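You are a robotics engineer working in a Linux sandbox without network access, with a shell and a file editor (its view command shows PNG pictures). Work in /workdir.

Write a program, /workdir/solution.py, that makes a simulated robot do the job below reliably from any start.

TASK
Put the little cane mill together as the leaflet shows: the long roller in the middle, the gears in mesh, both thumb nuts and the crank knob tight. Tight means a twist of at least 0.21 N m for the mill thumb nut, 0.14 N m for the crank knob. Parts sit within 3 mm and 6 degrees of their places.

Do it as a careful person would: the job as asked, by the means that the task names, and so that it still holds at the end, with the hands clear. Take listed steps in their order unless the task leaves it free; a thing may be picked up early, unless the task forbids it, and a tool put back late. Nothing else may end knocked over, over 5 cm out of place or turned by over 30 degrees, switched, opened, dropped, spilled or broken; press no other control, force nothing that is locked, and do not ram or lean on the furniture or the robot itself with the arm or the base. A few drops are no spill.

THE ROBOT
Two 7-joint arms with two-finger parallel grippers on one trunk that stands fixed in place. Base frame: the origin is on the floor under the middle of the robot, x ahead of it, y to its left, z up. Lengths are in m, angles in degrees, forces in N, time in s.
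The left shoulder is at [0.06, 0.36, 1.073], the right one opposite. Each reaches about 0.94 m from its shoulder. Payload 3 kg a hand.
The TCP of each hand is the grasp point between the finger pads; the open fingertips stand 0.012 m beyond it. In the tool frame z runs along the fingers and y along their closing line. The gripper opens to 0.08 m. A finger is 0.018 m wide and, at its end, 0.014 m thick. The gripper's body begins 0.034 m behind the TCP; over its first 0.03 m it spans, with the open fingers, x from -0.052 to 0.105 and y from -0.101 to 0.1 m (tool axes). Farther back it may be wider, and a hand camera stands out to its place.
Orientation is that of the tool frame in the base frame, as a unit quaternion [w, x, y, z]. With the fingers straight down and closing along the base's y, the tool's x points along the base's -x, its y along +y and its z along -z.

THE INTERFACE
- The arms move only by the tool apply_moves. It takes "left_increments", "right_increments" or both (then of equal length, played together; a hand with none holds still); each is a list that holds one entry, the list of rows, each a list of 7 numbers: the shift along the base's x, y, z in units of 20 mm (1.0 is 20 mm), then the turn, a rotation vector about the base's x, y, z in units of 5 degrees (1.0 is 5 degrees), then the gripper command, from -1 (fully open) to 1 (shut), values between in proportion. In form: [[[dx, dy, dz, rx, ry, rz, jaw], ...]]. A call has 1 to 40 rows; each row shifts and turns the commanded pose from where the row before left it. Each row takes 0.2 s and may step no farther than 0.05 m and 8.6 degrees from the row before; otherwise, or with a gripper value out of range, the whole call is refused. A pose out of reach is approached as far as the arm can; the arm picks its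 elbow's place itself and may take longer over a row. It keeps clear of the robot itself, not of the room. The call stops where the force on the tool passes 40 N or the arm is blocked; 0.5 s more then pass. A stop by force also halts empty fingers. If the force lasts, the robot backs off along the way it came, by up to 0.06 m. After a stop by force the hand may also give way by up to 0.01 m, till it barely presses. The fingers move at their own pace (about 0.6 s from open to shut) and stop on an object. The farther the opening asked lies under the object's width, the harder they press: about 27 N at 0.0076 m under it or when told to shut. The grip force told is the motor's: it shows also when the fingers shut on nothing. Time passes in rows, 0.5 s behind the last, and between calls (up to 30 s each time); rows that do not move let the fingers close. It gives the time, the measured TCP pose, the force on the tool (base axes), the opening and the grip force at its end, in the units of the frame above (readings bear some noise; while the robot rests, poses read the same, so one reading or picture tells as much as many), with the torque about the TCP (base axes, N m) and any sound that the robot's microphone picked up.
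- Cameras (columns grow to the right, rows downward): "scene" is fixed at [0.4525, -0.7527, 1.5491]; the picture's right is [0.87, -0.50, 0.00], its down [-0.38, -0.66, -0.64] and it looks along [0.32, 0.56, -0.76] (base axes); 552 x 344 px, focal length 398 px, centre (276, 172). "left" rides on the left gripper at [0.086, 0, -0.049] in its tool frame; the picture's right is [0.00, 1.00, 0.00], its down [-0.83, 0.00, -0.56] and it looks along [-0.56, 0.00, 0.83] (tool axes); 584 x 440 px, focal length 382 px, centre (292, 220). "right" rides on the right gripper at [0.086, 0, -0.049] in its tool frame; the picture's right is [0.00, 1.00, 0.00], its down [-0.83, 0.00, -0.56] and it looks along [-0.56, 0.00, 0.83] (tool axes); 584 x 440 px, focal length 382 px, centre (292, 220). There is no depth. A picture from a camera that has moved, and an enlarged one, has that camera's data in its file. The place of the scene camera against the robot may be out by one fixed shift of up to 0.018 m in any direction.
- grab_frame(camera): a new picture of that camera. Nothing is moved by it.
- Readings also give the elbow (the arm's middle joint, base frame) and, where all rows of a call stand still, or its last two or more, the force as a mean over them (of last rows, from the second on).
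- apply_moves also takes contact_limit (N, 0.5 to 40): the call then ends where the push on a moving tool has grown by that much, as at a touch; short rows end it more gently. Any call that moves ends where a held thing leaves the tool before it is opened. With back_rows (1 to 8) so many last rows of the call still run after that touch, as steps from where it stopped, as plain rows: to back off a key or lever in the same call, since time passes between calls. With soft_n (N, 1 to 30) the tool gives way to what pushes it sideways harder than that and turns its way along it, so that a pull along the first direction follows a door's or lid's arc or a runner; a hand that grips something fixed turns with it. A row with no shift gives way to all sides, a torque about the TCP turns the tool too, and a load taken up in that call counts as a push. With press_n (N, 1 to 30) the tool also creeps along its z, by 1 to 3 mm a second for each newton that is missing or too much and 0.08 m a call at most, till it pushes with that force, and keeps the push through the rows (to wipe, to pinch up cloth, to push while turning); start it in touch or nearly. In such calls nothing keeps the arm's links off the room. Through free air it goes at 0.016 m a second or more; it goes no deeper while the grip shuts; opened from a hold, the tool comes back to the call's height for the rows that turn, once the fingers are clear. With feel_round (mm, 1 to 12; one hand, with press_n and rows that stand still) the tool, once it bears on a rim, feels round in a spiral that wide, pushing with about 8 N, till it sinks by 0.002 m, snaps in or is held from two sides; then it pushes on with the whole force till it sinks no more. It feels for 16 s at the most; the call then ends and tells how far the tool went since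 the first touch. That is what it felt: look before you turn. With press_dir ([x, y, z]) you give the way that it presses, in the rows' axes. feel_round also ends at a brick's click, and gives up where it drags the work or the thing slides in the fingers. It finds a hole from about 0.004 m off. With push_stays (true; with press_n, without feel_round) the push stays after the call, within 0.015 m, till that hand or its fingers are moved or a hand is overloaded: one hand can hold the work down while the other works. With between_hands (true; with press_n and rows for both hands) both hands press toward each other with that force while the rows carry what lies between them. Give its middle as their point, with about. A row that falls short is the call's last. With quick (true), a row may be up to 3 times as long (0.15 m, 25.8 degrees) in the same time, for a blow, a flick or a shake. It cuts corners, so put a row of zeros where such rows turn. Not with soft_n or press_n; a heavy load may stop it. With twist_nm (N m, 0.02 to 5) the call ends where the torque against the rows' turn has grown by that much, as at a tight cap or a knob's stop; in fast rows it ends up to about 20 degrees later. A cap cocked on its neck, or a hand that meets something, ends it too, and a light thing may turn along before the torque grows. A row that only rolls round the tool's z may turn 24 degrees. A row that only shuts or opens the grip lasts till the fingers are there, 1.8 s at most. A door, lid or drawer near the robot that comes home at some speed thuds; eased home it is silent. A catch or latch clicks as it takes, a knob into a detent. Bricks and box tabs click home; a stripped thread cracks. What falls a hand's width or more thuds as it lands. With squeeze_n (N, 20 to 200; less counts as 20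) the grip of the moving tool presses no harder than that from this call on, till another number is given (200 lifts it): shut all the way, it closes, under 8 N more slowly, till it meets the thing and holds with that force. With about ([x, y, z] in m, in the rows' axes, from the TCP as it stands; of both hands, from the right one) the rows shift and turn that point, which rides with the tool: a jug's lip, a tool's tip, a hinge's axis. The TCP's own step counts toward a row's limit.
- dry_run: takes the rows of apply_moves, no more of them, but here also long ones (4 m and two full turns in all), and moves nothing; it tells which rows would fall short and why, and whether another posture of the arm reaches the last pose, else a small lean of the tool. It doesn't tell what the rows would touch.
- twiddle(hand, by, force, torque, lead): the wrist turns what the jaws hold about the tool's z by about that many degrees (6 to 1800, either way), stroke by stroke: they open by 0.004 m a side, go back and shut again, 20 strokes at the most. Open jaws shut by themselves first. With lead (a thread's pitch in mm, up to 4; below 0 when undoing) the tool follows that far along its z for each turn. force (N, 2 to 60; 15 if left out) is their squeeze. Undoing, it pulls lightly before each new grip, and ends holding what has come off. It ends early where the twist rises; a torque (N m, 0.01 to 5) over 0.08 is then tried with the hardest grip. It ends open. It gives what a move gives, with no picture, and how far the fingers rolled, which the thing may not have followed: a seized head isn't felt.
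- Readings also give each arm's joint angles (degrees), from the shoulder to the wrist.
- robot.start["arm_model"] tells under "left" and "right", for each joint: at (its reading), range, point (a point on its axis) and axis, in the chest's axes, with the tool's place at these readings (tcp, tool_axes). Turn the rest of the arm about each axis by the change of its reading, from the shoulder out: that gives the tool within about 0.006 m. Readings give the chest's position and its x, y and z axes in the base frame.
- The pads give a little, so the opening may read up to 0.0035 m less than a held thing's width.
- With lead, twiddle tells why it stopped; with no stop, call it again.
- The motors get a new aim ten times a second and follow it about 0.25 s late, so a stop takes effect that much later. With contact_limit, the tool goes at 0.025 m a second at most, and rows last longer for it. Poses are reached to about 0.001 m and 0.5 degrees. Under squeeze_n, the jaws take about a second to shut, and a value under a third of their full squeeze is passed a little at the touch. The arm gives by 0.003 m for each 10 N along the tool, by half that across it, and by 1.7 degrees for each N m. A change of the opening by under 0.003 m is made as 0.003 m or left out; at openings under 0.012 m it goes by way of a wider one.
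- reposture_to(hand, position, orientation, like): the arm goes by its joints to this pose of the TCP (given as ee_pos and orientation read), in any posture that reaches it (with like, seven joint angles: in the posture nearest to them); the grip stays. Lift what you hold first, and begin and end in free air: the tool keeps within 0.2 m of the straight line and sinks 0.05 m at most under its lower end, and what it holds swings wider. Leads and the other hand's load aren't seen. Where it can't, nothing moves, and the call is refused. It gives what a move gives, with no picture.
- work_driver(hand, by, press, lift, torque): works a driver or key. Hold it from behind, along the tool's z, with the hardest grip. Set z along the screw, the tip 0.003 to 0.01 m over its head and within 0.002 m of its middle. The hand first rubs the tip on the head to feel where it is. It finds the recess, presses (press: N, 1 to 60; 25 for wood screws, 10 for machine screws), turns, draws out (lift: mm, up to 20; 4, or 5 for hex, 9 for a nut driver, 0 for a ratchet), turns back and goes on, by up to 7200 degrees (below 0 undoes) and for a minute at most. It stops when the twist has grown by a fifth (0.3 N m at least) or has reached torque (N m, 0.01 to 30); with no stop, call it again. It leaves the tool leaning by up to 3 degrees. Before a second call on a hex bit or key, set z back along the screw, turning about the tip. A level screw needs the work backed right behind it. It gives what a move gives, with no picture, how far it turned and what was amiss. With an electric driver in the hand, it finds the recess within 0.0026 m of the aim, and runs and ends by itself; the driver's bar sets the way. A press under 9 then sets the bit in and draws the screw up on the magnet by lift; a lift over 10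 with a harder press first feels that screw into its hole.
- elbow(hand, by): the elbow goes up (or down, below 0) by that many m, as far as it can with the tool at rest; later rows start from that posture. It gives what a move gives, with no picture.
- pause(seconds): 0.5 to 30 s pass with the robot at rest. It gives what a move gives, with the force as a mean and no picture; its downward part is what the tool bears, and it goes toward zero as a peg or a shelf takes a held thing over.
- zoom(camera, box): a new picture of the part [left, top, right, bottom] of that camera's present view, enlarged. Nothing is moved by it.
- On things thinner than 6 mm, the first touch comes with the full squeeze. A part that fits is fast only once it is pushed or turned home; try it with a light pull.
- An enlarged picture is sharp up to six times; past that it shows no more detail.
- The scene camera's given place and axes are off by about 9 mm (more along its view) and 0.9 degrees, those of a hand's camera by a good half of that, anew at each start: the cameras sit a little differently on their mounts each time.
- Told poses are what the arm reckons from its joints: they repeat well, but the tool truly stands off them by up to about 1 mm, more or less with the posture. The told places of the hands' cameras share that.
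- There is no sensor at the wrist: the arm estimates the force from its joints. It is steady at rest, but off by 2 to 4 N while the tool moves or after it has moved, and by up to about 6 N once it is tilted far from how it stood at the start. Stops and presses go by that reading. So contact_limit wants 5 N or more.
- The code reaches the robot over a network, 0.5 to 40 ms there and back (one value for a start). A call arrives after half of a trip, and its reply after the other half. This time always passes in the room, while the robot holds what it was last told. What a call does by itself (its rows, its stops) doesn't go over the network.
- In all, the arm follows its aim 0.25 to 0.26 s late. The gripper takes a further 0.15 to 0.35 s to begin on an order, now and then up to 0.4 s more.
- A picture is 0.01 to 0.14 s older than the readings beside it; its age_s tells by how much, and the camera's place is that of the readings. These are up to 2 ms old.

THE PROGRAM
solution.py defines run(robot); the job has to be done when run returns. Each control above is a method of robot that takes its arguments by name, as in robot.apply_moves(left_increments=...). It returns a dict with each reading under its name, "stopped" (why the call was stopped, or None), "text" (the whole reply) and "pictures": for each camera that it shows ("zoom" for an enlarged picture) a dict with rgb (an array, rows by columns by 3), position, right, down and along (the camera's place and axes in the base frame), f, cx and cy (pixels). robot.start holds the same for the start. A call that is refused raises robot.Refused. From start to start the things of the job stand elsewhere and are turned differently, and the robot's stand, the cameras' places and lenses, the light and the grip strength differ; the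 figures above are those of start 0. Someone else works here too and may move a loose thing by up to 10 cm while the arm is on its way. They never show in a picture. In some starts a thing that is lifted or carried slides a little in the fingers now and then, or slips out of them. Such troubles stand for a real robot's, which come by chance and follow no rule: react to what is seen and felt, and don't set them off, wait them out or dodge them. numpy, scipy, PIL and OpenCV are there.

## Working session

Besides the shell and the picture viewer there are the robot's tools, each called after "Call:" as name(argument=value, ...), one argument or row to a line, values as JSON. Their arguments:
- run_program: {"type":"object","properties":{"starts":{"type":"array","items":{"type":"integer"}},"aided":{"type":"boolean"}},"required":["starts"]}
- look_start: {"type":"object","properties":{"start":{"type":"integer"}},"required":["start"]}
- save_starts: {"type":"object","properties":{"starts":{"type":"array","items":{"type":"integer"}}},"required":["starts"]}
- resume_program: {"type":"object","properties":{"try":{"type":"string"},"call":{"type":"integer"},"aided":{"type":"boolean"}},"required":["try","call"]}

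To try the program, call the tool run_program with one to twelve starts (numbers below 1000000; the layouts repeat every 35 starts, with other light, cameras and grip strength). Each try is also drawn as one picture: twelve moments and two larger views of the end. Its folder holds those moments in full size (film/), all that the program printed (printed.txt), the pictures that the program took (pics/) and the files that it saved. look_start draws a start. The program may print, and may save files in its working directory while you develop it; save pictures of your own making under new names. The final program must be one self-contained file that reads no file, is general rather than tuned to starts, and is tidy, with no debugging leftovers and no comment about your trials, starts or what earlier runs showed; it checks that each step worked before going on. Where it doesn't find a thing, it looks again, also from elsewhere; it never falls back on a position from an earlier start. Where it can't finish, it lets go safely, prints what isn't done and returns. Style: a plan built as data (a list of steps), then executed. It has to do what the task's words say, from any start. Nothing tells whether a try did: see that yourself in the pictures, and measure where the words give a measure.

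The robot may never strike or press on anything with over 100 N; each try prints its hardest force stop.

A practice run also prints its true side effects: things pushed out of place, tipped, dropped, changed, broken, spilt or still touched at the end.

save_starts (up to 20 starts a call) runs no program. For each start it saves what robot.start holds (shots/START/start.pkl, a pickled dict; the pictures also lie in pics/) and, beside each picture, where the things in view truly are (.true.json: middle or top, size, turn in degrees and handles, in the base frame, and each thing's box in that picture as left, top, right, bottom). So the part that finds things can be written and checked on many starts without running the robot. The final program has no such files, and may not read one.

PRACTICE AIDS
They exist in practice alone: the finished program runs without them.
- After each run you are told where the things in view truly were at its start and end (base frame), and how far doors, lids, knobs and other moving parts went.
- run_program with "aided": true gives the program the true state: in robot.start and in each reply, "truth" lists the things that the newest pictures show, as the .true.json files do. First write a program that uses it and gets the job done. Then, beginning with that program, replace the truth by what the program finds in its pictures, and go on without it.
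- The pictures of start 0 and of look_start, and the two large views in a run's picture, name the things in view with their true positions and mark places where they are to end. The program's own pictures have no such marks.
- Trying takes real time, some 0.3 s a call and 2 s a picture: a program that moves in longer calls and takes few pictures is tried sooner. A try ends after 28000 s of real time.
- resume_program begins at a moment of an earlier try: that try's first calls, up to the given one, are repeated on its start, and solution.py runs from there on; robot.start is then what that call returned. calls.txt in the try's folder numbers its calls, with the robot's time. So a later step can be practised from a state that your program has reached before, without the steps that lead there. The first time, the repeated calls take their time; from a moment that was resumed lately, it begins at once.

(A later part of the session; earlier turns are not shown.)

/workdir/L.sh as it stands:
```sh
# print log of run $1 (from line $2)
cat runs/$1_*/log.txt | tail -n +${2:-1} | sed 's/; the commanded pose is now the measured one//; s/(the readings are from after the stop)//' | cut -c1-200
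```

```bash
cd /workdir && cat src/e_bench.py src/f_tow.py
```

```text
# ---------------------------------------------------------------- the bench

TABLE, TRAY, TABLE_EDGE = 0.73, 0.734, 0.55
LEVELS = {BASE: TABLE, PLATE: TRAY + 0.008, SHORT_ROLLER: TRAY + 0.002, LONG_ROLLER: TRAY + 0.002}
STOCK = {'left': {GEAR: 3, BUSH: 6, SHORT_ROLLER: 2, LONG_ROLLER: 1},
         'right': {PLATE: 1, NUT: 2, KNOB: 1, SPACER: 2, CRANK: 1}}
ROLLERS = (SHORT_ROLLER, LONG_ROLLER)
CELL, GRID = 0.004, (300, 500)


def cells(points):
    """The cells of the table's grid in which the points lie."""
    return tuple(np.clip(((points[:, :2] + [0, 1]) / CELL).astype(int), 0, np.array(GRID) - 1).T)


class Relief:
    """How high things stand on the table, each widened by a margin."""

    def __init__(self, points, margin):
        heights = np.full(GRID, TRAY + 0.02, np.float32)
        np.maximum.at(heights, cells(points), points[:, 2])
        size = 2 * round(margin / CELL) + 1
        self.heights = cv2.dilate(heights, cv2.getStructuringElement(cv2.MORPH_ELLIPSE, (size, size))) + margin

    def lift(self, points):
        """How far these points have to rise to pass over everything."""
        return float((self.heights[cells(points)] - points[:, 2]).max())


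class Bench:
    """The two hands and what they know of the table: trays, loose parts and the mill so far."""

    def __init__(self, robot):
        self.robot = robot
        self.hands = {name: Hand(robot, name) for name in ('left', 'right')}
        self.trays = {}
        self.loose = []
        self.base = None
        self.fitted = []

    @property
    def mill(self):
        if self.base is None:
            return []
        return [Thing(BASE, self.base)] + [Thing(part.shape, self.base @ part.pose) for part in self.fitted]

    def obstacles(self, but=None):
        return np.vstack([[0, 0, 0], *[thing.hull for thing in self.mill + self.loose if thing is not but]])

    def other(self, hand):
        return self.hands['right' if hand.name == 'left' else 'left']

    def travel(self, hand, goal, margin=0.014):
        """Takes the hand up, over all that is in the way, and down to the goal."""
        if apart(self.other(hand).pose, goal) < 0.45:
            self.park(self.other(hand))
        relief, bulk = Relief(self.obstacles(), margin), hand.bulk
        start, end = hand.aim.copy(), goal.copy()
        lifts = [pose[2, 3] + relief.lift(apply(pose, bulk)) for pose in [start, *hand.stations(start, end, 0.01, 4)]]
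        if max(lifts) < min(start[2, 3], end[2, 3]):
            return hand.home_in(goal)
        start[2, 3] = end[2, 3] = max(*lifts, start[2, 3], end[2, 3])
        hand.home_in(start, end, goal)

    def approach(self, hand, goal):
        """A short way to a pose close over the work: across, then straight down."""
        above = goal.copy()
        above[2, 3] = max(goal[2, 3], hand.aim[2, 3])
        hand.home_in(above, goal, pace=0.02)

    def park(self, hand):
        spot = frame((0.48, 0.46 * hand.side, 1.05), tool_axes(0))
        if apart(hand.pose, spot) > 0.02:
            above = hand.aim.copy()
            above[2, 3] = max(above[2, 3], 1.0)
            hand.move(above, spot)

    def view_of(self, hand, point, distance, yaw=0.0, tilt=-8.0):
        """Brings the camera to face the point, with the hand tilted as far as its reach asks."""
        poses = [hand.facing(np.array(point), yaw, t, distance) for t in np.arange(tilt, 40, 6)]
        self.travel(hand, next((pose for pose in poses if hand.strain(pose) < 0.7), poses[-1]))
        return hand.look()

    def note_tray(self, hand, view):
        """Keeps the outline of the blue tray on this hand's side."""
        mask = cv2.morphologyEx(has_hue(view.rgb, BLUE, 0.3).astype(np.uint8), cv2.MORPH_OPEN, np.ones((13, 13)))
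        contours = cv2.findContours(mask, cv2.RETR_EXTERNAL, cv2.CHAIN_APPROX_SIMPLE)[0]
        if contours:
            outline = view.on_level(max(contours, key=cv2.contourArea)[:, 0] + 0.5, TRAY + 0.008)[:, :2]
            if not view.shows(np.insert(outline, 2, TRAY + 0.008, 1)).all():
                outline = np.vstack([outline, self.trays.get(hand.name, outline)])
            self.trays[hand.name] = cv2.convexHull(outline.astype(np.float32))[:, 0]

    def recognise(self, hand, view, shapes, closely):
        """The upright parts of these shapes in the view; closely, each is confirmed in an enlarged picture."""
        found = []
        for shape in shapes:
            slack, span = (4, 4, 4, 0, 0, 10), (2, 2, 0, 0, 0, shape.period / 2 if shape.round_top else 0)
            for thing, _ in candidates(view, shape, LEVELS.get(shape, TRAY)):
                thing, share = settle(view, thing, slack, span)
                if share < 0.8 * shape.convincing or any(overlap(thing, other) for other in self.mill):
                    continue
                if closely and view.shows(thing.hull).mean() > 0.95:
                    thing, share = settle(hand.look(thing.hull), thing, slack, span)
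                    if share > shape.convincing:
                        found.append((share, thing))
                elif not closely:
                    found.append((share, thing))
        kept = []
        for _, thing in sorted(found, key=lambda pair: -pair[0]):
            if not any(overlap(thing, other) for other in kept):
                kept.append(thing)
        return kept

    def take_stock(self, hand, view, shapes):
        """Brings the list of loose parts up to date with what this view shows."""
        found = self.recognise(hand, view, shapes, closely=True)
        self.loose = found + [old for old in self.loose if not any(overlap(old, new) for new in found)
                              and not (old.shape in shapes and view.clearly_shows(old.hull))]

    def known(self, shape):
        return [thing for thing in self.loose if thing.shape is shape]

    def lacking(self, hand):
        """The shapes of which this hand's tray should hold more than have been seen."""
        shapes = [shape for shape, count in STOCK[hand.name].items()
                  if len(self.known(shape)) + sum(part.shape is shape for part in self.fitted) < count]
        return list({*shapes, *ROLLERS}) if set(shapes) & set(ROLLERS) else shapes

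    def tray_view(self, hand, ahead=0.0, aside=0.0, distance=0.38):
        middle = np.array(cv2.minAreaRect(self.trays[hand.name])[0]) + (ahead, aside)
        view = self.view_of(hand, (*middle, TRAY), distance)
        self.note_tray(hand, view)
        return view

    def find_tray(self, hand):
        """Finds the hand's tray, and roughly what is on it."""
        for aside in (0.27, 0.45):
            if hand.name not in self.trays:
                self.note_tray(hand, self.view_of(hand, (0.75, aside * hand.side, TRAY), 0.42))
        if hand.name not in self.trays:
            raise Trouble(f'there is no tray on the {hand.name}')
        seen = self.recognise(hand, self.tray_view(hand, 0.02), list(STOCK[hand.name]), closely=False)
        self.loose += [t for t in seen if cv2.pointPolygonTest(self.trays[hand.name], t.pose[:2, 3], False) > 0]

    def survey(self, hand):
        """Finds all the parts on the hand's tray."""
        shapes = list(STOCK[hand.name])
        stations = ((0.02, 0, 0.38), (0.09, 0, 0.34), (0.03, 0.08, 0.33), (0.03, -0.08, 0.33))
        for station in stations:
            self.take_stock(hand, self.tray_view(hand, *station), shapes)
            shapes = self.lacking(hand)
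            if not shapes:
                return

    def calibrate(self, hand):
        """Finds how the camera sits on the hand, from several views of the flat parts."""
        marks = [t for t in self.loose if t.shape in STOCK[hand.name] and t.shape in (GEAR, BUSH, NUT, PLATE)]
        if len(marks) < 2:
            raise Trouble(f'too few parts on the {hand.name} tray')
        middle = np.mean([thing.top.mean(0) for thing in marks], 0)
        rolls = [frame(middle + 0.125 * UP, tool_axes(yaw)) for yaw in (0, 85, -85)]
        swings = [hand.facing(middle, 0, tilt, distance) for tilt, distance in ((-8, 0.33), (20, 0.2), (-18, 0.2))]
        views = []
        for pose in rolls + [pose for pose in swings if hand.strain(pose) < 0.9]:
            self.travel(hand, pose)
            views.append(hand.look())
            hand.mount, moved, error = adjust_mount(views, marks, len(rolls))
            for thing, better in zip(marks, moved):
                thing.pose = better.pose
        if error > 0.6:
            raise Trouble(f"the {hand.name} camera's views do not agree")

    def find_base(self, hand):
        """Searches between the trays for the base, with what has been built on it."""
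        gap = np.mean([outline[:, 1].mean() for outline in self.trays.values()])
        around = (0.78, gap) if self.base is None else self.base[:2, 3]
        for ahead, aside in ((0, 0), (0.06, -0.1), (0.06, 0.1), (-0.1, 0)):
            view = self.view_of(hand, (around[0] + ahead, around[1] + aside, TABLE + 0.03), 0.36)
            if self.spot_base(view):
                return
        raise Trouble('the base is not to be seen')

    def spot_base(self, view):
        before, best = self.base, (BASE.convincing, None)
        for thing, _ in candidates(view, BASE, TABLE):
            self.base = thing.pose
            best = max(best, (self.refit(view, (3, 3, 0, 0, 0, 2)), self.base), key=lambda pair: pair[0])
        self.base = before if best[1] is None else best[1]
        self.loose = [thing for thing in self.loose if not any(overlap(thing, part) for part in self.mill)]
        return best[1] is not None

    def refit(self, view, span, others=(), spot=(0, 0, 30)):
        """Fits the whole mill to the view, so that it is truest at that spot of it (mm).

        Returns the share of its edges that were found.
        """
        pivot = self.base @ frame(np.array(spot) * MM)
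        motion, share = fit(view, self.mill, pivot, (4, 4, 3, 0.6, 0.6, 2), span, others)
        self.base = upright(motion @ pivot) @ frame(-np.array(spot) * MM)
        return share
# ---------------------------------------------------------------- drawing the base within reach

SWERVE = 4.6  # how far the base turns (rad) for each m that a stud is pulled sideways
FOOTPRINT = np.vstack([oblong(120, 55, 0, 12), oblong(16, 72, 0, 12)])[:, :2]


def towed(places, end, directions, step):
    """Base places (rows of x, y, yaw in rad) after the stud at that end is pulled one step."""
    def along(yaws):
        return end * STUD * MM * np.stack([np.cos(yaws), np.sin(yaws)], -1)

    sideways = end * np.sin(directions - places[:, 2])
    yaws = places[:, 2] + SWERVE * step * sideways
    studs = places[:, :2] + along(places[:, 2]) + step * np.stack([np.cos(directions), np.sin(directions)], -1)
    return np.column_stack([studs - along(yaws), yaws])


class Towing:
    """Plans pulls on the studs that bring the base where both hands work on it with ease."""

    def __init__(self, bench):
        self.bench = bench
        taken = np.zeros(GRID, np.uint8)
        for outline in bench.trays.values():
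            cv2.fillConvexPoly(taken, np.column_stack(cells(outline)[::-1]).astype(np.int32), 1)
        for thing in bench.loose:
            taken[cells(thing.hull)] = 1
        taken[:int((TABLE_EDGE - 0.012) / CELL)] = 1
        self.free = (cv2.distanceTransform(1 - taken, cv2.DIST_L2, 5) - cv2.distanceTransform(taken, cv2.DIST_L2, 5)) * CELL

    @staticmethod
    def spots(places, points):
        """Where these points of the base lie, for each place."""
        cos, sin = np.cos(places[:, 2:]), np.sin(places[:, 2:])
        return places[:, None, :2] + np.stack([cos * points[:, 0] - sin * points[:, 1],
                                               sin * points[:, 0] + cos * points[:, 1]], -1)

    def room(self, places):
        spots = self.spots(places, FOOTPRINT)
        return self.free[cells(spots.reshape(-1, 2))].reshape(len(places), -1).min(1)

    def shortfall(self, places):
        """By how much the studs and the holes lie beyond easy reach."""
        def beyond(hand, offset, reach):
            spots = self.spots(places, np.array([[-offset, 0], [offset, 0]]) * MM)
            return np.linalg.norm(spots - self.bench.hands[hand].shoulder[:2], axis=2).max(1) - reach

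        return np.maximum(beyond('right', STUD, 0.782), beyond('left', PITCH, 0.782))

    def first_pull(self):
        """The stud's end and the way to pull it, or None if pulling gains nothing."""
        base = self.bench.base
        places = np.array([[*base[:2, 3], np.radians(yaw_of(base))]])
        if self.shortfall(places)[0] < 0.004:
            return None
        least_room = min(0.012, self.room(places)[0] - 0.001)
        best, choice = self.shortfall(places)[0] - 0.004, None
        costs, firsts = np.zeros(1), None
        for _ in range(3):
            reached = []
            for end in (-1, 1):
                source = np.repeat(np.arange(len(places)), 24)
                directions = np.tile(np.radians(np.arange(0, 360, 15)), len(places))
                now = places[source]
                studs = self.spots(now, np.array([[end * STUD * MM, 0]]))[:, 0]
                reach = np.min([np.linalg.norm(studs - hand.shoulder[:2], axis=1) for hand in self.bench.hands.values()], 0)
                alive = reach < 0.87
                fees = costs[source] + 0.003 + 0.2 * np.maximum(reach - 0.795, 0)
                rates = 0.03 + 0.1 * np.maximum(-end * np.cos(directions - now[:, 2]), 0)
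                for length in np.arange(0.01, 0.205, 0.01):
                    now, source, directions, fees, rates = (v[alive] for v in (now, source, directions, fees, rates))
                    now = towed(towed(now, end, directions, 0.005), end, directions, 0.005)
                    alive = self.room(now) >= least_room if len(now) else np.zeros(0, bool)
                    pulls = firsts[source] if firsts is not None else np.column_stack(
                        [np.full(len(now), end), length * np.cos(directions), length * np.sin(directions)])
                    reached.append(np.column_stack([now, fees + rates * length, pulls])[alive])
            reached = np.vstack(reached)
            if not len(reached):
                break
            totals = np.maximum(self.shortfall(reached[:, :3]), -0.008) + reached[:, 3] \
                + 0.5 * np.maximum(0.012 - self.room(reached[:, :3]), 0)
            reached, totals = reached[totals.argsort()], np.sort(totals)
            if totals[0] < best:
                best, choice = totals[0], (int(reached[0, 4]), np.array([*reached[0, 5:], 0]))
            distinct = np.sort(np.unique(np.round(reached[:, :3] / (0.02, 0.02, 0.2)), axis=0, return_index=True)[1])[:120]
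            places, costs, firsts = reached[distinct, :3], reached[distinct, 3], reached[distinct, 4:]
        return choice


def pull_stud(bench, end, shift):
    """Takes a stud by its smooth part and slides the base along the table."""
    def stud():
        return apply(bench.base, np.array([end * STUD, 0, 112]) * MM)

    def askew(axes):
        """How much of the pull the pads would have to carry by friction alone."""
        return abs(unit(shift) @ axes[:, 0])

    def cost(option):
        hand, axes = option
        poses = [frame(stud() + share * shift, axes) for share in (0, 1)]
        tight = max(0.02 - clearance(pose, 0.04, loose) for pose in poses)
        strain = max(hand.strain(pose) for pose in poses)
        return max(0.3 * strain, 20 * (strain - 0.9)) + 200 * max(tight, 0) + 2 * askew(axes) ** 2 + 3 * (1 + axes[2, 2])

    loose = np.vstack([thing.hull for thing in bench.loose])
    hand, axes = min(((hand, tool_axes(yaw, tilt)) for hand in bench.hands.values() if not hand.held
                      for yaw in range(-120, 121, 10) for tilt in (0, 12, 24)), key=cost)
    if askew(axes) > 0.6:
        shift = unit(shift) * min(np.linalg.norm(shift), 0.04)
    hand.jaws(0.045)
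    bench.travel(hand, frame(stud() + 0.07 * UP, axes))
    before = stud()
    if bench.refit(hand.look(), (5, 5, 0, 0, 0, 3)) < BASE.convincing or np.linalg.norm(stud() - before) > 0.012:
        return
    hand.move(frame(stud() + 0.05 * UP, axes))
    if not hand.go(frame(stud(), axes), pace=0.005, contact_limit=10):
        hand.jaws(0)
        if hand.width > 0.005:
            hand.go(shifted(hand.aim, shift * (1 + 0.003 / np.linalg.norm(shift))), pace=0.004)
    hand.let_go(0.035)
    hand.rise(0.06)


def draw_base_near(bench):
    for _ in range(9):
        bench.find_base(bench.hands['right'])
        pull = Towing(bench).first_pull()
        if pull is None:
            return
        pull_stud(bench, *pull)
    raise Trouble('the base could not be drawn within reach')
```

```bash
cd /workdir && cat src/g_handling.py src/h_steps.py src/p_plan.py
```

```text
# ---------------------------------------------------------------- taking and placing

@dataclass
class Grip:
    """How a part is held: its width there, how high over its foot the fingertips end (mm),
    the hand's yaws and tilts to choose from, and how far along the part the hand sits (mm)."""
    width: float
    tips: float
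    yaws: tuple = (0,)
    tilts: tuple = (0, 10, 20, 30)
    along: float = 0

    def poses(self):
        """The tool's poses in the part's frame."""
        for yaw, tilt in itertools.product(self.yaws, self.tilts):
            height = self.tips + 12 * np.cos(np.radians(tilt)) + 9 * abs(np.sin(np.radians(tilt)))
            yield frame(np.array([self.along, 0, height]) * MM, tool_axes(yaw, tilt))


GRIPS = {
    BUSH: Grip(26, 11.5), SHORT_ROLLER: Grip(9.8, 107, tilts=(0, 12, 18, 24, 30)),
    LONG_ROLLER: Grip(9.8, 110, tilts=(0, 12, 18, 24, 30)), SPACER: Grip(20, 80),
    PLATE: Grip(40, 2.5, tilts=(0,), along=32), NUT: Grip(30, 3, tilts=(0,)),
    GEAR: Grip(47.3, 4, yaws=(15, 45, 75), tilts=(0, 10)), CRANK: Grip(24, 3, tilts=(0, 10, 20)),
    KNOB: Grip(28, 7, tilts=(0,))}
GAP = 0.006  # between each open finger and the part


class Moved(Trouble):
    """The part is not where it was seen."""


def turns(pose, period):
    """The poses in which a part with this period looks the same."""
    return [pose @ flat(0, 0, 0, yaw) for yaw in np.arange(0, 360, period or 15)]


def awkwardness(hand, tool, width, obstacles):
    """How little the hand would like to come down to this pose: 0 is easy, from 10 on it can't be done."""
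    strain = max(hand.strain(tool), hand.strain(shifted(tool, 0.1 * UP)) - 0.1)
    if strain > 0.95:
        return 20 + strain
    room = min(clearance(shifted(tool, height * UP), width, obstacles) for height in (0, 0.025, 0.06))
    twist = abs(hand.swing_and_yaw(tool)[1] - hand.middle_yaw(tool) - 45 * hand.side)
    return strain ** 2 + twist / 300 + 3 * max(0.0, 1 - room / 0.008) ** 2 + (10 if room < 0.0005 else 0)


def nearby(points, pose, radius=0.17):
    return points[np.linalg.norm(points[:, :2] - pose[:2, 3], axis=1) < radius]


def choose_grip(bench, hand, thing, seats):
    """The part's pose as turned for the grip, the tool's pose on it, the seat, and how awkward that is."""
    grip = GRIPS[thing.shape]
    width = grip.width * MM + 2 * GAP
    here, there = (nearby(bench.obstacles(but=thing), pose) for pose in (thing.pose, seats[0]))
    options = []
    for tool in grip.poses():
        take = min(((awkwardness(hand, pose @ tool, width, here), pose) for pose in turns(thing.pose, thing.shape.period)), key=first)
        put = min(((awkwardness(hand, seat @ tool, width - GAP, there), seat) for seat in seats), key=first)
        options.append((take[0] + put[0] + 6 * (1 + tool[2, 2]), take[1], tool, put[1]))
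    return min(options, key=first)


def first(row):
    return row[0]


def take(bench, hand, thing, tool):
    """Picks the part up with the tool at this pose in the part's frame."""
    shape, grip = thing.shape, GRIPS[thing.shape]
    hand.jaws(grip.width * MM + 2 * GAP)
    hover = shifted(thing.pose @ tool, 0.04 * UP)
    bench.travel(hand, shifted(hover, max(0.0, thing.hull[:, 2].max() + 0.02 - hover[2, 3]) * UP))
    seen, share = settle(hand.look(thing.hull), thing, (3, 3, 1.5, 0, 0, 4), (5, 5, 0, 0, 0, 6 if shape.period else 0),
                         [other for other in bench.loose if other is not thing])
    if share < shape.convincing:
        raise Moved(f'the {shape.name} is no longer where it was')
    thing.pose = seen.pose
    goal = thing.pose @ tool
    hand.home_in(shifted(goal, 0.022 * UP))
    if hand.go(goal, pace=0.005, contact_limit=9):
        hand.rise(0.04)
        raise Moved(f'the fingers met something beside the {shape.name}')
    hand.jaws(0)
    if not -0.0045 < hand.width - grip.width * MM < 0.0015:
        hand.let_go(grip.width * MM + 2 * GAP)
        hand.rise(0.05)
        raise Moved(f'the fingers did not close on the {shape.name}')
    hand.held = Thing(shape, inverse(hand.pose) @ thing.pose)
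    bench.loose.remove(thing)
    hand.rise(0.03, pace=0.008)


def gauge(hand):
    """Measures how the part sits in the fingers."""
    load = hand.load
    sideways = unit(np.cross(hand.pose[:3, 1], load.pose[:3, 2]))
    pivot = frame(hand.position, np.column_stack([sideways, np.cross(load.pose[:3, 2], sideways), load.pose[:3, 2]]))
    view = hand.look(load.hull)
    for span in ((1.5, 1, 1.5, 0, 2, 0), (6, 1, 6, 0, 12, 0)):
        motion, share = fit(view, [load], pivot, (2, 1, 2, 0.5, 2, 2), span)
        if share > load.shape.convincing:
            hand.held = Thing(load.shape, inverse(hand.pose) @ motion @ load.pose)
            return
    raise Trouble(f'the {load.shape.name} does not sit well in the fingers')


def lookout(bench, hand, seat, entry, mark):
    """A pose near the seat from which the camera sees the mark, and more of the mill, past the load."""
    tool = seat @ inverse(hand.held.pose)
    back = unit(((tool @ hand.lens)[:3, 3] - seat[:3, 3]) * [1, 1, 0])
    offsets = [up * UP + away * back + aside * np.cross(UP, back) for up in np.arange(0.015, 0.14, 0.015)
               for away in np.arange(0, 0.15, 0.02) for aside in (0, -0.025, 0.025, -0.05, 0.05)]
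    relief, bulk, mill = Relief(bench.obstacles(), 0.008), hand.bulk, bench.mill
    edges = np.vstack([thing.top for thing in mill])[::4]
    edges = edges[hand.camera_at(shifted(tool, (entry + 0.08) * UP)).unhidden(edges, mill)]
    in_hand = [Thing(t.shape, inverse(hand.pose) @ t.pose) for t in (hand.load, *hand.blockers)]
    best = (1.0, shifted(tool, (entry + 0.05) * UP))
    for offset in sorted(offsets, key=np.linalg.norm):
        pose, cost = shifted(tool, entry * UP + offset), np.linalg.norm(offset)
        camera = hand.camera_at(pose)
        if cost > best[0] or not camera.shows(mark, 25).all() or hand.strain(pose) > 0.95:
            continue
        in_the_way = [Thing(t.shape, pose @ t.pose) for t in in_hand]
        cost += 0.4 * max(0.0, 0.55 - (camera.shows(edges) & camera.unhidden(edges, in_the_way)).mean())
        if cost < best[0] and camera.unhidden(mark, in_the_way + mill).mean() > 0.75 and relief.lift(apply(pose, bulk)) < 0:
            best = (cost, pose)
    return best[1]


def lower(hand, seat, entry, until=-0.005):
    """Lowers the load from just over the entry till it bears. Returns how much it stays short of its seat."""
    goal = seat @ inverse(hand.held.pose)
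    for limit in (9, 13, 18):
        poses = [hand.aim]
        for height, pace in ((entry - 0.004, 0.002), (0.004, 0.004), (-0.005, 0.0015)):
            height = max(height, until)
            if goal[2, 3] + height < poses[-1][2, 3] - 1e-4:
                poses += hand.stations(poses[-1], frame((*hand.aim[:2, 3], goal[2, 3] + height), hand.aim[:3, :3]), pace, 8)
        hand.play(poses[1:], contact_limit=limit)
        short = hand.position[2] - goal[2, 3]
        if not max(until, 0) + 0.004 < short < entry - 0.004:
            break
    return short


# ---------------------------------------------------------------- the kinds of step

@dataclass
class Fit:
    """One part goes to its seat, x along the row and level over the table (mm).

    entry is the height over the seat at which it first meets the mill, mark the radius and the level
    of what it meets there, and yaws the turns at which it may sit.
    """
    hand: str
    shape: Shape
    x: float
    level: float
    entry: float
    mark: tuple
    yaws: tuple = tuple(range(0, 360, 15))

    @property
    def name(self):
        return f'{self.shape.name} at {self.x:+} mm, {self.level} mm up'

    def seat(self, bench, yaw):
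        return bench.base @ flat(self.x * MM, 0, self.level * MM, yaw)

    def fetch(self, bench, hand):
        """Takes a part of this shape. Returns the yaw at which it is to be seated."""
        seats = [self.seat(bench, yaw) for yaw in self.yaws]
        options = [(*choose_grip(bench, hand, thing, seats), thing) for thing in bench.known(self.shape)]
        if not options:
            raise Moved(f'no {self.shape.name} is to be seen')
        _, pose, tool, seat, thing = min(options, key=first)
        thing.pose = pose
        take(bench, hand, thing, tool)
        return yaw_of(inverse(bench.base) @ seat)

    def sight(self, bench, hand, yaw):
        """Measures the part in the fingers and the mill from one place. Returns the seat."""
        mark = apply(bench.base, ring(self.mark[0], self.mark[1] + 0.5, self.x)[:, :3])
        bench.travel(hand, lookout(bench, hand, self.seat(bench, yaw), self.entry * MM, mark))
        gauge(hand)
        if bench.refit(hand.look(), (4, 4, 3, 0, 0, 1), [hand.load], (self.x, 0, self.mark[1])) < 0.5:
            raise Trouble('the mill is not where it was')
        return self.seat(bench, yaw)

    def insert(self, bench, hand, seat, yaw):
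        if lower(hand, seat, self.entry * MM) > 0.004:
            raise Trouble(f'the {self.shape.name} does not go in')

    def release(self, bench, hand, seat):
        hand.let_go(hand.width + 1.5 * GAP)

    def __call__(self, bench):
        hand = bench.hands[self.hand]
        yaw = self.fetch(bench, hand)
        seat = self.sight(bench, hand, yaw)
        bench.approach(hand, shifted(seat @ inverse(hand.held.pose), (self.entry + 6) * MM * UP))
        self.insert(bench, hand, seat, yaw)
        self.release(bench, hand, seat)
        hand.rise(0.045, pace=0.015)
        thing = Thing(self.shape, self.seat(bench, yaw))
        seen, share = settle(hand.look(thing.hull), thing, (2, 2, 2, 1, 1, 3), (2, 2, 3, 0, 0, 0), bench.mill)
        bench.fitted.append(Thing(self.shape, inverse(bench.base) @ thing.pose))


@dataclass
class FitOnSquare(Fit):
    """The part goes onto a roller's square as that stands, and is turned with it to its yaw at turn_at mm over the seat."""
    turn_at: float = 6

    def roller(self, bench):
        return next(part for part in bench.fitted if part.shape in ROLLERS and abs(part.pose[0, 3] - self.x * MM) < 0.01)

    def sight(self, bench, hand, yaw):
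        seat, part = super().sight(bench, hand, yaw), self.roller(bench)
        roller = Thing(part.shape, bench.base @ part.pose)
        others = [hand.load] + [thing for thing in bench.mill if thing.shape not in ROLLERS]
        view = hand.look(roller.hull[roller.hull[:, 2] > seat[2, 3] - 0.005])
        seen, share = settle(view, roller, (0.7, 0.7, 0.7, 0, 0, 15), (1, 1, 0, 0, 0, 45), others, grain=0.3)
        if share < 0.4:
            raise Trouble("the roller's square is not to be seen")
        part.pose = flat(*part.pose[:3, 3], yaw_of(inverse(bench.base) @ seen.pose))
        return flat(*seen.pose[:2, 3], seat[2, 3], yaw_of(seat) + wrap(yaw_of(seen.pose) - yaw_of(seat), 90))

    def insert(self, bench, hand, seat, yaw):
        if lower(hand, seat, self.entry * MM, self.turn_at * MM) > self.turn_at * MM + 0.003:
            raise Trouble(f'the {self.shape.name} does not go onto the square')
        wanted = flat(*seat[:3, 3], yaw_of(self.seat(bench, yaw)))
        hand.go(wanted @ inverse(seat) @ hand.aim, spin=3)
        self.roller(bench).pose = flat(*self.roller(bench).pose[:3, 3], yaw)
        super().insert(bench, hand, wanted, yaw)


@dataclass
class ScrewOn(Fit):
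    """The part slides on to thread mm over its seat, is screwed down with that pitch, and is tightened (N m)."""
    thread: float = 8
    pitch: float = 1.25
    twist: float = 0.21

    def insert(self, bench, hand, seat, yaw):
        if lower(hand, shifted(seat, self.thread * MM * UP), (self.entry - self.thread) * MM) > 0.003:
            raise Trouble(f'the {self.shape.name} does not go onto the thread')

    def stroke_range(self, bench, hand, spot):
        """The widest run of yaws, from the highest, through which the hand turns freely there."""
        width, obstacles = GRIPS[self.shape].width * MM + 2 * GAP, nearby(bench.obstacles(), frame(spot))
        middle = hand.middle_yaw(frame(spot, FINGERS_DOWN))
        yaws = middle + np.arange(145, -146, -5)
        free = [clearance(frame(spot, tool_axes(yaw)), width, obstacles[obstacles[:, 2] > spot[2] - 0.008]) > 0.003 for yaw in yaws]
        runs = [[yaw for yaw, _ in run] for is_free, run in itertools.groupby(zip(yaws, free), key=lambda pair: pair[1]) if is_free]
        run = max(runs, key=len)
        return run[0], run[-1]

    def release(self, bench, hand, seat):
        grip = GRIPS[self.shape]
        spot = hand.load.pose[:3, 3] + (grip.tips + 12) * MM * UP
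        floor = spot[2] - self.thread * MM
        opening = grip.width * MM + 0.007
        hand.let_go(opening)
        good = 0
        for stroke in range(22):
            high, low = self.stroke_range(bench, hand, np.array([*spot[:2], max(spot[2] - 0.001, floor)]))
            hand.roll_to(high)
            spot[2] = max(spot[2] - (high - low) / 720 * self.pitch * MM, floor)
            hand.home_in(frame(spot, tool_axes(high)))
            spot[2] = max(spot[2] - (high - low) / 720 * self.pitch * MM, floor)
            t0 = hand.torque[2]
            hand.jaws(0)
            t1 = hand.torque[2]
            hand.roll_to(low)
            t2, f2, y2 = hand.torque[2], hand.force, yaw_of(hand.pose)
            hand.jaws(opening)
            t3 = hand.torque[2]
            log('   stroke %.0f..%.0f'%(high, low), pt(hand.pose), np.round(f2,1), np.round(f2-hand.force,1), 'T %.2f %.2f %.2f %.2f  %.2f spring %.2f'%(t0, t1,t2,t3,t2-t3,wrap(y2-yaw_of(hand.pose))))
            good = good + 1 if t2 - t3 > 0.05 and spot[2] < floor + 0.001 else 0
            if good == 2:
                break
        for k in range(3):
            hand.roll_to(high - 20)
            hand.home_in(frame(spot, tool_axes(high - 20)))
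            hand.jaws(0)
            T = [hand.torque[2]]
            for j in range(4):
                hand.roll_to(high - 20 - 2 * (j + 1), spin=(0.7, 0.3, 2)[k]); T.append(hand.torque[2])
            hand.jaws(opening); T.append(hand.torque[2])
            log('   slow', np.round(T, 2))
        if self.x > 0:
            r = hand.robot.twiddle(hand=hand.name, by=30, torque=0.25, lead=self.pitch); hand.read(r); hand.aim = hand.pose
            log(r['text'][-400:]); hand.opening = hand.width
# ---------------------------------------------------------------- the plan

@dataclass
class Chore:
    """A step that is one action on the whole bench."""
    name: str
    action: object

    def __call__(self, bench):
        self.action(bench)


def get_to_know(name):
    def action(bench):
        hand = bench.hands[name]
        bench.find_tray(hand)
        bench.calibrate(hand)
        bench.survey(hand)
    return action


OFFSET_YAWS, SQUARE_YAWS = tuple(range(15, 360, 30)), (0, 90, 180, 270)
PLAN = [
    Chore('look over the left tray', get_to_know('left')),
    Chore('look over the right tray', get_to_know('right')),
    Chore('draw the base within reach', draw_base_near),
    *[Fit('left', BUSH, x, 20, 10, (10.3, 30)) for x in HOLES],
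    *[Fit('left', SHORT_ROLLER, x, 23, 15, (10, 38), OFFSET_YAWS) for x in (-PITCH, PITCH)],
    Fit('left', LONG_ROLLER, 0, 23, 15, (10, 38), SQUARE_YAWS),
    *[Fit('right', SPACER, x, 18, 120, (3, 138)) for x in (-STUD, STUD)],
    Fit('right', PLATE, 0, 110, 61, (3, 171), (0, 180)),
    *[Fit('left', BUSH, x, 110, 36, (5, 143)) for x in (-PITCH, PITCH)],
    Fit('left', BUSH, 0, 110, 61, (3, 171)),
    *[ScrewOn('right', NUT, x, 120, 18, (3, 138), thread=8, pitch=1.25, twist=0.21) for x in (-STUD, STUD)],
    *[FitOnSquare('left', GEAR, x, 128, 18, (5, 146), OFFSET_YAWS) for x in (-PITCH, PITCH)],
    FitOnSquare('left', GEAR, 0, 128, 43, (5, 158), SQUARE_YAWS, turn_at=18),
    FitOnSquare('right', CRANK, 0, 142, 29, (5, 158), SQUARE_YAWS, turn_at=4),
    ScrewOn('right', KNOB, 0, 157, 14, (3, 171), thread=6, pitch=1.0, twist=0.14),
]
```

```bash
cd /workdir && cat z_dev.py src/z_dev.py 2>/dev/null; cat dbg.py mont.py extra.py; ls
```

```text
# ======== dev tail
import time as _time, pickle as _pickle, traceback as _tb
_LOG=open('log.txt','w'); _N=[0,0,0.0]; _T0=_time.time()
def log(*a):
    print('%4d %6.1f'%(_N[0],_N[2]),*a,file=_LOG,flush=True)
def ps(p): return '[%.1f %.1f %.1f y%.1f l%.1f]'%(*(p[:3,3]*1e3),yaw_of(p),lean_of(p))
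def pt(p): return '[%.1f %.1f %.1f y%.0f t%.0f]'%(*(p[:3,3]*1e3),yaw_of(p[:3,:3]@FINGERS_DOWN),180-lean_of(p))
class Spy:
    def __init__(s,r): s._r=r; s.start=r.start; s.Refused=r.Refused
    def __getattr__(s,n):
        f=getattr(s._r,n)
        def g(**k):
            r=f(**k); _N[0]+=1; _N[2]=r.get('t',_N[2]) or _N[2]
            if 'truth' in r: s.truth=r['truth']
            if r.get('stopped') or n not in('apply_moves','zoom','grab_frame'): log('   !',n,{a:b for a,b in k.items() if 'incr' not in a},(r.get('stopped') or '')[:75], '' if n=='apply_moves' else ' | '.join(l for l in r['text'].split('\n') if not l.startswith(('left','right','t:','chest',' t:')))[:400])
            snd=[l for l in r['text'].split('\n') if any(w in l.lower() for w in('sound','thud','click','heard'))]
            if snd: log('   ~',snd)
            return r
        return g
def overlay(v,things,others=(),txt=''):
    im=v.rgb.copy()
    if things:
      for u in v.project(v.visible(things,others)[:,:3]): cv2.circle(im,(int(u[0]*16-8),int(u[1]*16-8)),10,(255,0,255),-1,cv2.LINE_AA,4)
    cv2.putText(im,txt,(3,16),0,.55,(255,255,0),2); _N[1]+=1
    cv2.imwrite('o%04d_%d.jpg'%(_N[0],_N[1]),im[...,::-1],[1,85])
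_fit=fit; QUIET=('recognise','adjust_mount','spot_base')
def fit(view,things,pivot,slack,span=(0,)*6,others=(),grain=.6):
    m,share=_fit(view,things,pivot,slack,span,others,grain)
    st=[f.name for f in _tb.extract_stack()]
    if not any(q in st for q in QUIET):
        d=inverse(pivot)@m@pivot; who=[n for n in st if n not in('fit','settle')][-1]
        txt='%s %s %.2f'%(who,things[0].shape.name,share)
        log('   fit',txt,'d',np.round(d[:3,3]*1e3,1),np.round(Rotation.from_matrix(d[:3,:3]).as_rotvec(degrees=True),1),ps(m@things[0].pose))
        overlay(view,[Thing(t.shape,m@t.pose) for t in things],others,txt)
    return m,share
_adj=adjust_mount
def adjust_mount(v,t,k):
    m,mv,e=_adj(v,t,k); log('   mount',np.round(m[:3,3]*1e3,1),np.round(Rotation.from_matrix(m[:3,:3]).as_rotvec(degrees=True),2),'err %.2f z %.1f'%(e,np.mean([x.pose[2,3]-LEVELS.get(x.shape,TRAY) for x in mv])*1e3)); return m,mv,e
_fp=Towing.first_pull
def _first_pull(s):
    r=_fp(s); b=s.bench.base; p=np.array([[*b[:2,3],np.radians(yaw_of(b))]])
    log('   tow',ps(b),'short %.1f room %.1f'%(s.shortfall(p)[0]*1e3,s.room(p)[0]*1e3),r and (r[0],np.round(r[1]*1e3))); return r
Towing.first_pull=_first_pull
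_SH={s.name:s for s in globals().copy().values() if isinstance(s,Shape)}
def _th(t): return t and (t.shape.name,t.pose)
def _ht(t): return t and Thing(_SH[t[0]],t[1])
def save_state(b,i):
    d=dict(i=i,n=_N[0],trays=b.trays,loose=[_th(t) for t in b.loose],fitted=[_th(t) for t in b.fitted],base=b.base,
           hands={n:dict(aim=h.aim,pose=h.pose,opening=h.opening,mount=h.mount,width=h.width,held=_th(h.held)) for n,h in b.hands.items()})
    _pickle.dump(d,open('s%02d.pkl'%i,'wb'))
def dev_bench(robot,RESUME):
    spy=Spy(robot)
    if not RESUME:
        _pickle.dump(robot.start,open('start.pkl','wb')); return Bench(spy),0
    import glob
    folder=glob.glob('/workdir/runs/%s_*'%RESUME[0])[0]
    spy.start=_pickle.load(open(folder+'/start.pkl','rb')); _pickle.dump(spy.start,open('start.pkl','wb'))
    d=_pickle.load(open(folder+'/s%02d.pkl'%RESUME[1],'rb')); b=Bench(spy); _N[0]=d['n']
    b.trays,b.base=d['trays'],d['base']; b.loose=[_ht(t) for t in d['loose']]; b.fitted=[_ht(t) for t in d['fitted']]
    for n,h in d['hands'].items(): b.hands[n].__dict__.update(h); b.hands[n].held=_ht(h.get('held'))
    return b,d['i']
_lower=lower
def lower(hand,seat,entry,*a,**k):
    g=seat@inverse(hand.held.pose); f0=hand.force.copy(); r=_lower(hand,seat,entry,*a,**k)
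    log('   lower short %.1f'%(r*1e3),'dxy',np.round((hand.position-g[:3,3])[:2]*1e3,1),'dF',np.round(hand.force-f0,1),pt(hand.pose)); return r
_jaws=Hand.jaws
def _j(s,o):
    _jaws(s,o)
    if o==0 and not s.opening_log_off: log('   grip w %.1f'%(s.width*1e3),'F %.0f'%s.reply[s.name+'_finger_force'],pt(s.pose))
Hand.jaws=_j
Hand.opening_log_off=property(lambda s:any(f.name in('release','screw_down','tighten') for f in _tb.extract_stack()))
_gauge=gauge
def gauge(hand):
    _gauge(hand); h=hand.held; log('   in hand',np.round(apply(h.pose,[0,0,h.shape.height])*1e3,1),'w %.1f'%(hand.width*1e3))
def dev_run(robot,RESUME=None,until=99,then=None):
    b,i0=dev_bench(robot,RESUME)
    try:
        for i,step in list(enumerate(PLAN))[i0:until]:
            save_state(b,i); log('STEP',i,step.name,'real %.0f'%(_time.time()-_T0))
            step(b)
            if i<2: log('   lacking',[s.name for s in b.lacking(b.hands[['left','right'][i]])])
        save_state(b,max(i0,min(until,len(PLAN)))); log('END real %.0f'%(_time.time()-_T0))
        if then: then(b)
    except Exception:
        log(_tb.format_exc()[-700:])
        for n in ('left','right','scene'): robot.grab_frame(camera=n)
import glob,pickle,time
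exec(''.join(open(f).read() for f in sorted(glob.glob('/workdir/src/[a-y]_*.py'))))
np.set_printoptions(precision=2,suppress=True,linewidth=150)
def mount(fix): return frame(fix[:3],Rotation.from_rotvec(fix[3:6]).as_matrix())
def ld(run,n):
    p=pickle.load(open(glob.glob(f'/workdir/runs/{run}*')[0]+f'/{n}.pkl','rb'))
    return View(p,mount(np.load('/workdir/fix'+p['hand'][0].upper()+'.npy')))
def over(v,things,others=(),sc=1,txt=None):
    im=cv2.resize(v.rgb,None,fx=sc,fy=sc,interpolation=cv2.INTER_CUBIC)
    if things:
      for u in v.project(v.visible(things,others)[:,:3])*sc: cv2.circle(im,(int(u[0]*16-8),int(u[1]*16-8)),12,(255,0,255),-1,cv2.LINE_AA,4)
    if txt: cv2.putText(im,txt,(3,16),0,.55,(255,255,0),2)
    return im
def sheet(ims,n=3,sc=1,out='/workdir/tmp/m.png'):
    H=max(i.shape[0] for i in ims);W=max(i.shape[1] for i in ims)
    o=np.zeros((H*((len(ims)+n-1)//n),W*n,3),np.uint8)
    for k,i in enumerate(ims):o[k//n*H:k//n*H+i.shape[0],k%n*W:k%n*W+i.shape[1]]=i
    if sc!=1:o=cv2.resize(o,None,fx=sc,fy=sc,interpolation=cv2.INTER_AREA)
    cv2.imwrite(out,o[...,::-1])
def ps(p): return '[%.1f %.1f %.1f y%.1f l%.1f]'%(*(p[:3,3]*1e3),yaw_of(p),lean_of(p))
import json
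from PIL import Image
def pic(path,mount=np.eye(4)):
    j=json.load(open(path.replace('.png','.json')));j['rgb']=np.array(Image.open(path).convert('RGB'));return j
def groups(v,t,G,others=(),win=None):
    """per edge group: n, share, median signed offset in mm (outward from projected axis)"""
    k=v.scale(t.hull)*MM
    for name,E in G:
        e=carried(t.pose,E);e=e[v.shows(e[:,:3])];e=e[v.unhidden(e[:,:3],[t,*others])]
        if len(e)<3: continue
        px,n,off,st=v.crossings(e,win or 1.2*k);o,w=pick_crossings(off,st,np.zeros(len(e)),.7*k)
        c=v.project(apply(t.pose,E[:,:3].mean(0)*[1,1,1] if np.ptp(E[:,2])<1e-6 else np.c_[0*E[:,:2],E[:,2]].mean(0)))
        sg=np.sign(((px-c)*n).sum(1));o=o*sg/k;ok=w>.2
        print('   %-14s n%3d found %.2f  off %s'%(name,len(e),ok.mean(),np.percentile(o[ok],[15,50,85]).round(2) if ok.any() else ''))
import sys
from PIL import Image
def mont(fs,out,n=2,scale=1):
    ims=[Image.open(f).convert('RGB') for f in fs]
    W=max(m.size[0] for m in ims);H=max(m.size[1] for m in ims)
    o=Image.new('RGB',(W*n,H*((len(ims)+n-1)//n)))
    for i,m in enumerate(ims): o.paste(m,((i%n)*W,(i//n)*H))
    if scale!=1:o=o.resize((int(o.size[0]*scale),int(o.size[1]*scale)),Image.LANCZOS)
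    o.save(out)
if __name__=='__main__': mont(sys.argv[3:],'/workdir/tmp/m.png',int(sys.argv[1]),float(sys.argv[2]))
def then(b):
    for name,shapes in (('left',ROLLERS),('right',(SPACER,))):
      hand=b.hands[name]
      for rep in range(3):
        for thing in [t for t in b.loose if t.shape in shapes]:
            grip=GRIPS[thing.shape]; w=grip.width*MM
            _,pose,tool,seat=choose_grip(b,hand,thing,[thing.pose]); thing.pose=pose
            hand.jaws(w+2*GAP); b.travel(hand,shifted(pose@tool,0.05*UP))
            seen,share=settle(hand.look(thing.hull),thing,(3,3,1.5,0,0,4),(5,5,0,0,0,6 if thing.shape.period else 0)); thing.pose=seen.pose
            goal=thing.pose@tool; hand.home_in(shifted(goal,0.022*UP)); hand.go(goal,pace=0.005,contact_limit=9)
            f0=hand.force; p0=hand.pose; hand.jaws(0); F=[hand.force-f0]; hand.held=Thing(thing.shape,inverse(hand.pose)@thing.pose); a=hand.aim
            try:
                if rep==0:
                    for k in range(4): hand.rise(0.003 if k<3 else 0.021,pace=0.008); F.append(hand.force-f0)
                else:
                    st=hand.go(shifted(hand.aim,0.03*UP),pace=0.008,**({'contact_limit':16} if rep==1 else {})); F.append(hand.force-f0)
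                log('LIFT',thing.shape.name,rep,'off',np.round((p0-goal)[:3,3]*1e3,1),' '.join(str(np.round(f).astype(int)) for f in F))
                gauge(hand)
                hand.home_in(shifted(thing.pose@inverse(hand.held.pose),0.025*UP))
                hand.go(thing.pose@inverse(hand.held.pose),pace=0.004,contact_limit=12)
            except Trouble as e:
                log('TROUBLE',repr(e),np.round((p0-goal)[:3,3]*1e3,1),' '.join(str(np.round(f).astype(int)) for f in F)); hand.look()
            hand.let_go(w+2*GAP); hand.rise(0.05)
L.sh
cal1.py
cal2.py
dbg.py
e1.py
e2.py
extra.py
fixL.npy
fixR.npy
go.sh
lib0.py
mk.sh
mont.py
pics
prof.py
runs
shots
solution.py
src
start0
t.py
t1.py
t2.py
tmp
vis0.py
warp.py
z_dev.py
```

```bash
cd /workdir; ls runs; ls runs/026_start5 | head -30
```

```text
002_start1
004_start6
005_start0
006_start0
007_start0
008_start0
009_start0
010_start11
010_start14
010_start17
010_start2
010_start4
010_start6
011_start0
011_start14
012_start14
013_start14
014_start14
015_start14
016_start14
017_start14
018_start14
019_start14
020_start14
021_start14
022_start0
022_start14
022_start3
022_start5
022_start7
022_start8
023_start3
024_start14
024_start3
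025_start0
025_start14
025_start3
025_start5
025_start7
025_start8
026_start0
026_start14
026_start5
calls.txt
film
film.png
log.txt
pics
printed.txt
s00.pkl
s01.pkl
solution.py
start.pkl
```

View /workdir/start0/pics/000_scene.png

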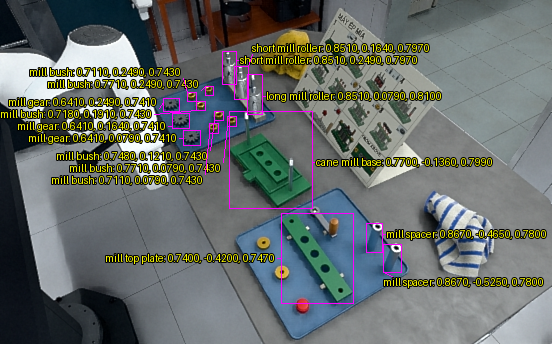

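```bash
cd /workdir && sh L.sh 026_start5 2>/dev/null | head; cat runs/026_start5/log.txt | tail -20 | cut -c1-200; ls runs/026_start5/pics | grep -v json | tail -12; python3 mont.py 2 1 runs/026_start5/pics/076_right.png runs/026_start5/pics/080_right.png; cat shots/0/pics/000_scene.true.json | head -c 1500
```

```text
  18   24.4    mount [-0.7  1.8 -1.5] [ 0.36 -0.09 -0.1 ] err 0.37 z 1.1
  21   29.2    mount [-0.6  3.6 -3.4] [ 0.37 -0.11 -0.18] err 0.40 z 3.8
  25   34.0    mount [-0.7  2.5 -1.6] [ 0.38 -0.04 -0.39] err 0.40 z 1.9
  29   39.6    mount [ 0.2  2.1 -0.9] [ 0.36 -0.33 -0.04] err 0.40 z 1.3
  60   54.4    lacking []
  60   54.4 STEP 1 look over the right tray real 50
  69   66.8 Traceback (most recent call last):
  File "solution.py", line 1467, in dev_run
    step(b)
    ~~~~^^^
  File "solution.py", line 1356, in __call__
    self.action(bench)
    ~~~~~~~~~~~^^^^^^^
  File "solution.py", line 1363, in action
    bench.calibrate(hand)
    ~~~~~~~~~~~~~~~^^^^^^
  File "solution.py", line 877, in calibrate
    raise Trouble(f'too few parts on the {hand.name} tray')
<run_path>.Trouble: too few parts on the right tray

063_left.png
064_zoom.png
065_zoom.png
066_zoom.png
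067_zoom.png
069_zoom.png
070_zoom.png
076_right.png
080_right.png
081_left.png
083_right.png
084_scene.png
{"time_s": 0.0, "things": [{"name": "cane mill base", "centre": [0.77, -0.136, 0.799], "size": [0.24, 0.127, 0.138], "yaw": -85.0, "tilt": 0, "foot_top_z": [0.73, 0.868], "box": [229, 111, 312, 208]}, {"name": "mill bush", "centre": [0.771, 0.249, 0.743], "size": [0.026, 0.026, 0.018], "yaw": -90.0, "tilt": 0, "foot_top_z": [0.734, 0.752], "box": [205, 86, 213, 95]}, {"name": "mill bush", "centre": [0.711, 0.249, 0.743], "size": [0.026, 0.026, 0.018], "yaw": -90.0, "tilt": 0, "foot_top_z": [0.734, 0.752], "box": [187, 92, 196, 101]}, {"name": "short mill roller", "centre": [0.851, 0.249, 0.797], "size": [0.04, 0.04, 0.123], "yaw": -90.0, "tilt": 0, "foot_top_z": [0.736, 0.859], "box": [222, 51, 236, 84]}, {"name": "mill gear", "centre": [0.641, 0.249, 0.741], "size": [0.048, 0.048, 0.014], "yaw": -90.0, "tilt": 0, "foot_top_z": [0.734, 0.748], "box": [163, 98, 179, 111]}, {"name": "mill bush", "centre": [0.718, 0.191, 0.743], "size": [0.026, 0.026, 0.018], "yaw": -30.0, "tilt": 0, "foot_top_z": [0.734, 0.752], "box": [196, 101, 205, 110]}, {"name": "mill bush", "centre": [0.748, 0.121, 0.743], "size": [0.026, 0.026, 0.018], "yaw": -5.0, "tilt": 0, "foot_top_z": [0.734, 0.752], "box": [214, 111, 223, 120]}, {"name": "long mill roller", "centre": [0.851, 0.079, 0.81], "size": [0.04, 0.04, 0.148], "yaw": -90.0, "tilt": 0, "foot_top_z": [0.736, 0.883], "box": [247, 74, 262, 114]}, {"name": "mill gear", "centre": [0.641, 0.164, 0.741], "size": [0.048, 0.048, 0.014], "yaw": -90.0, 
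```

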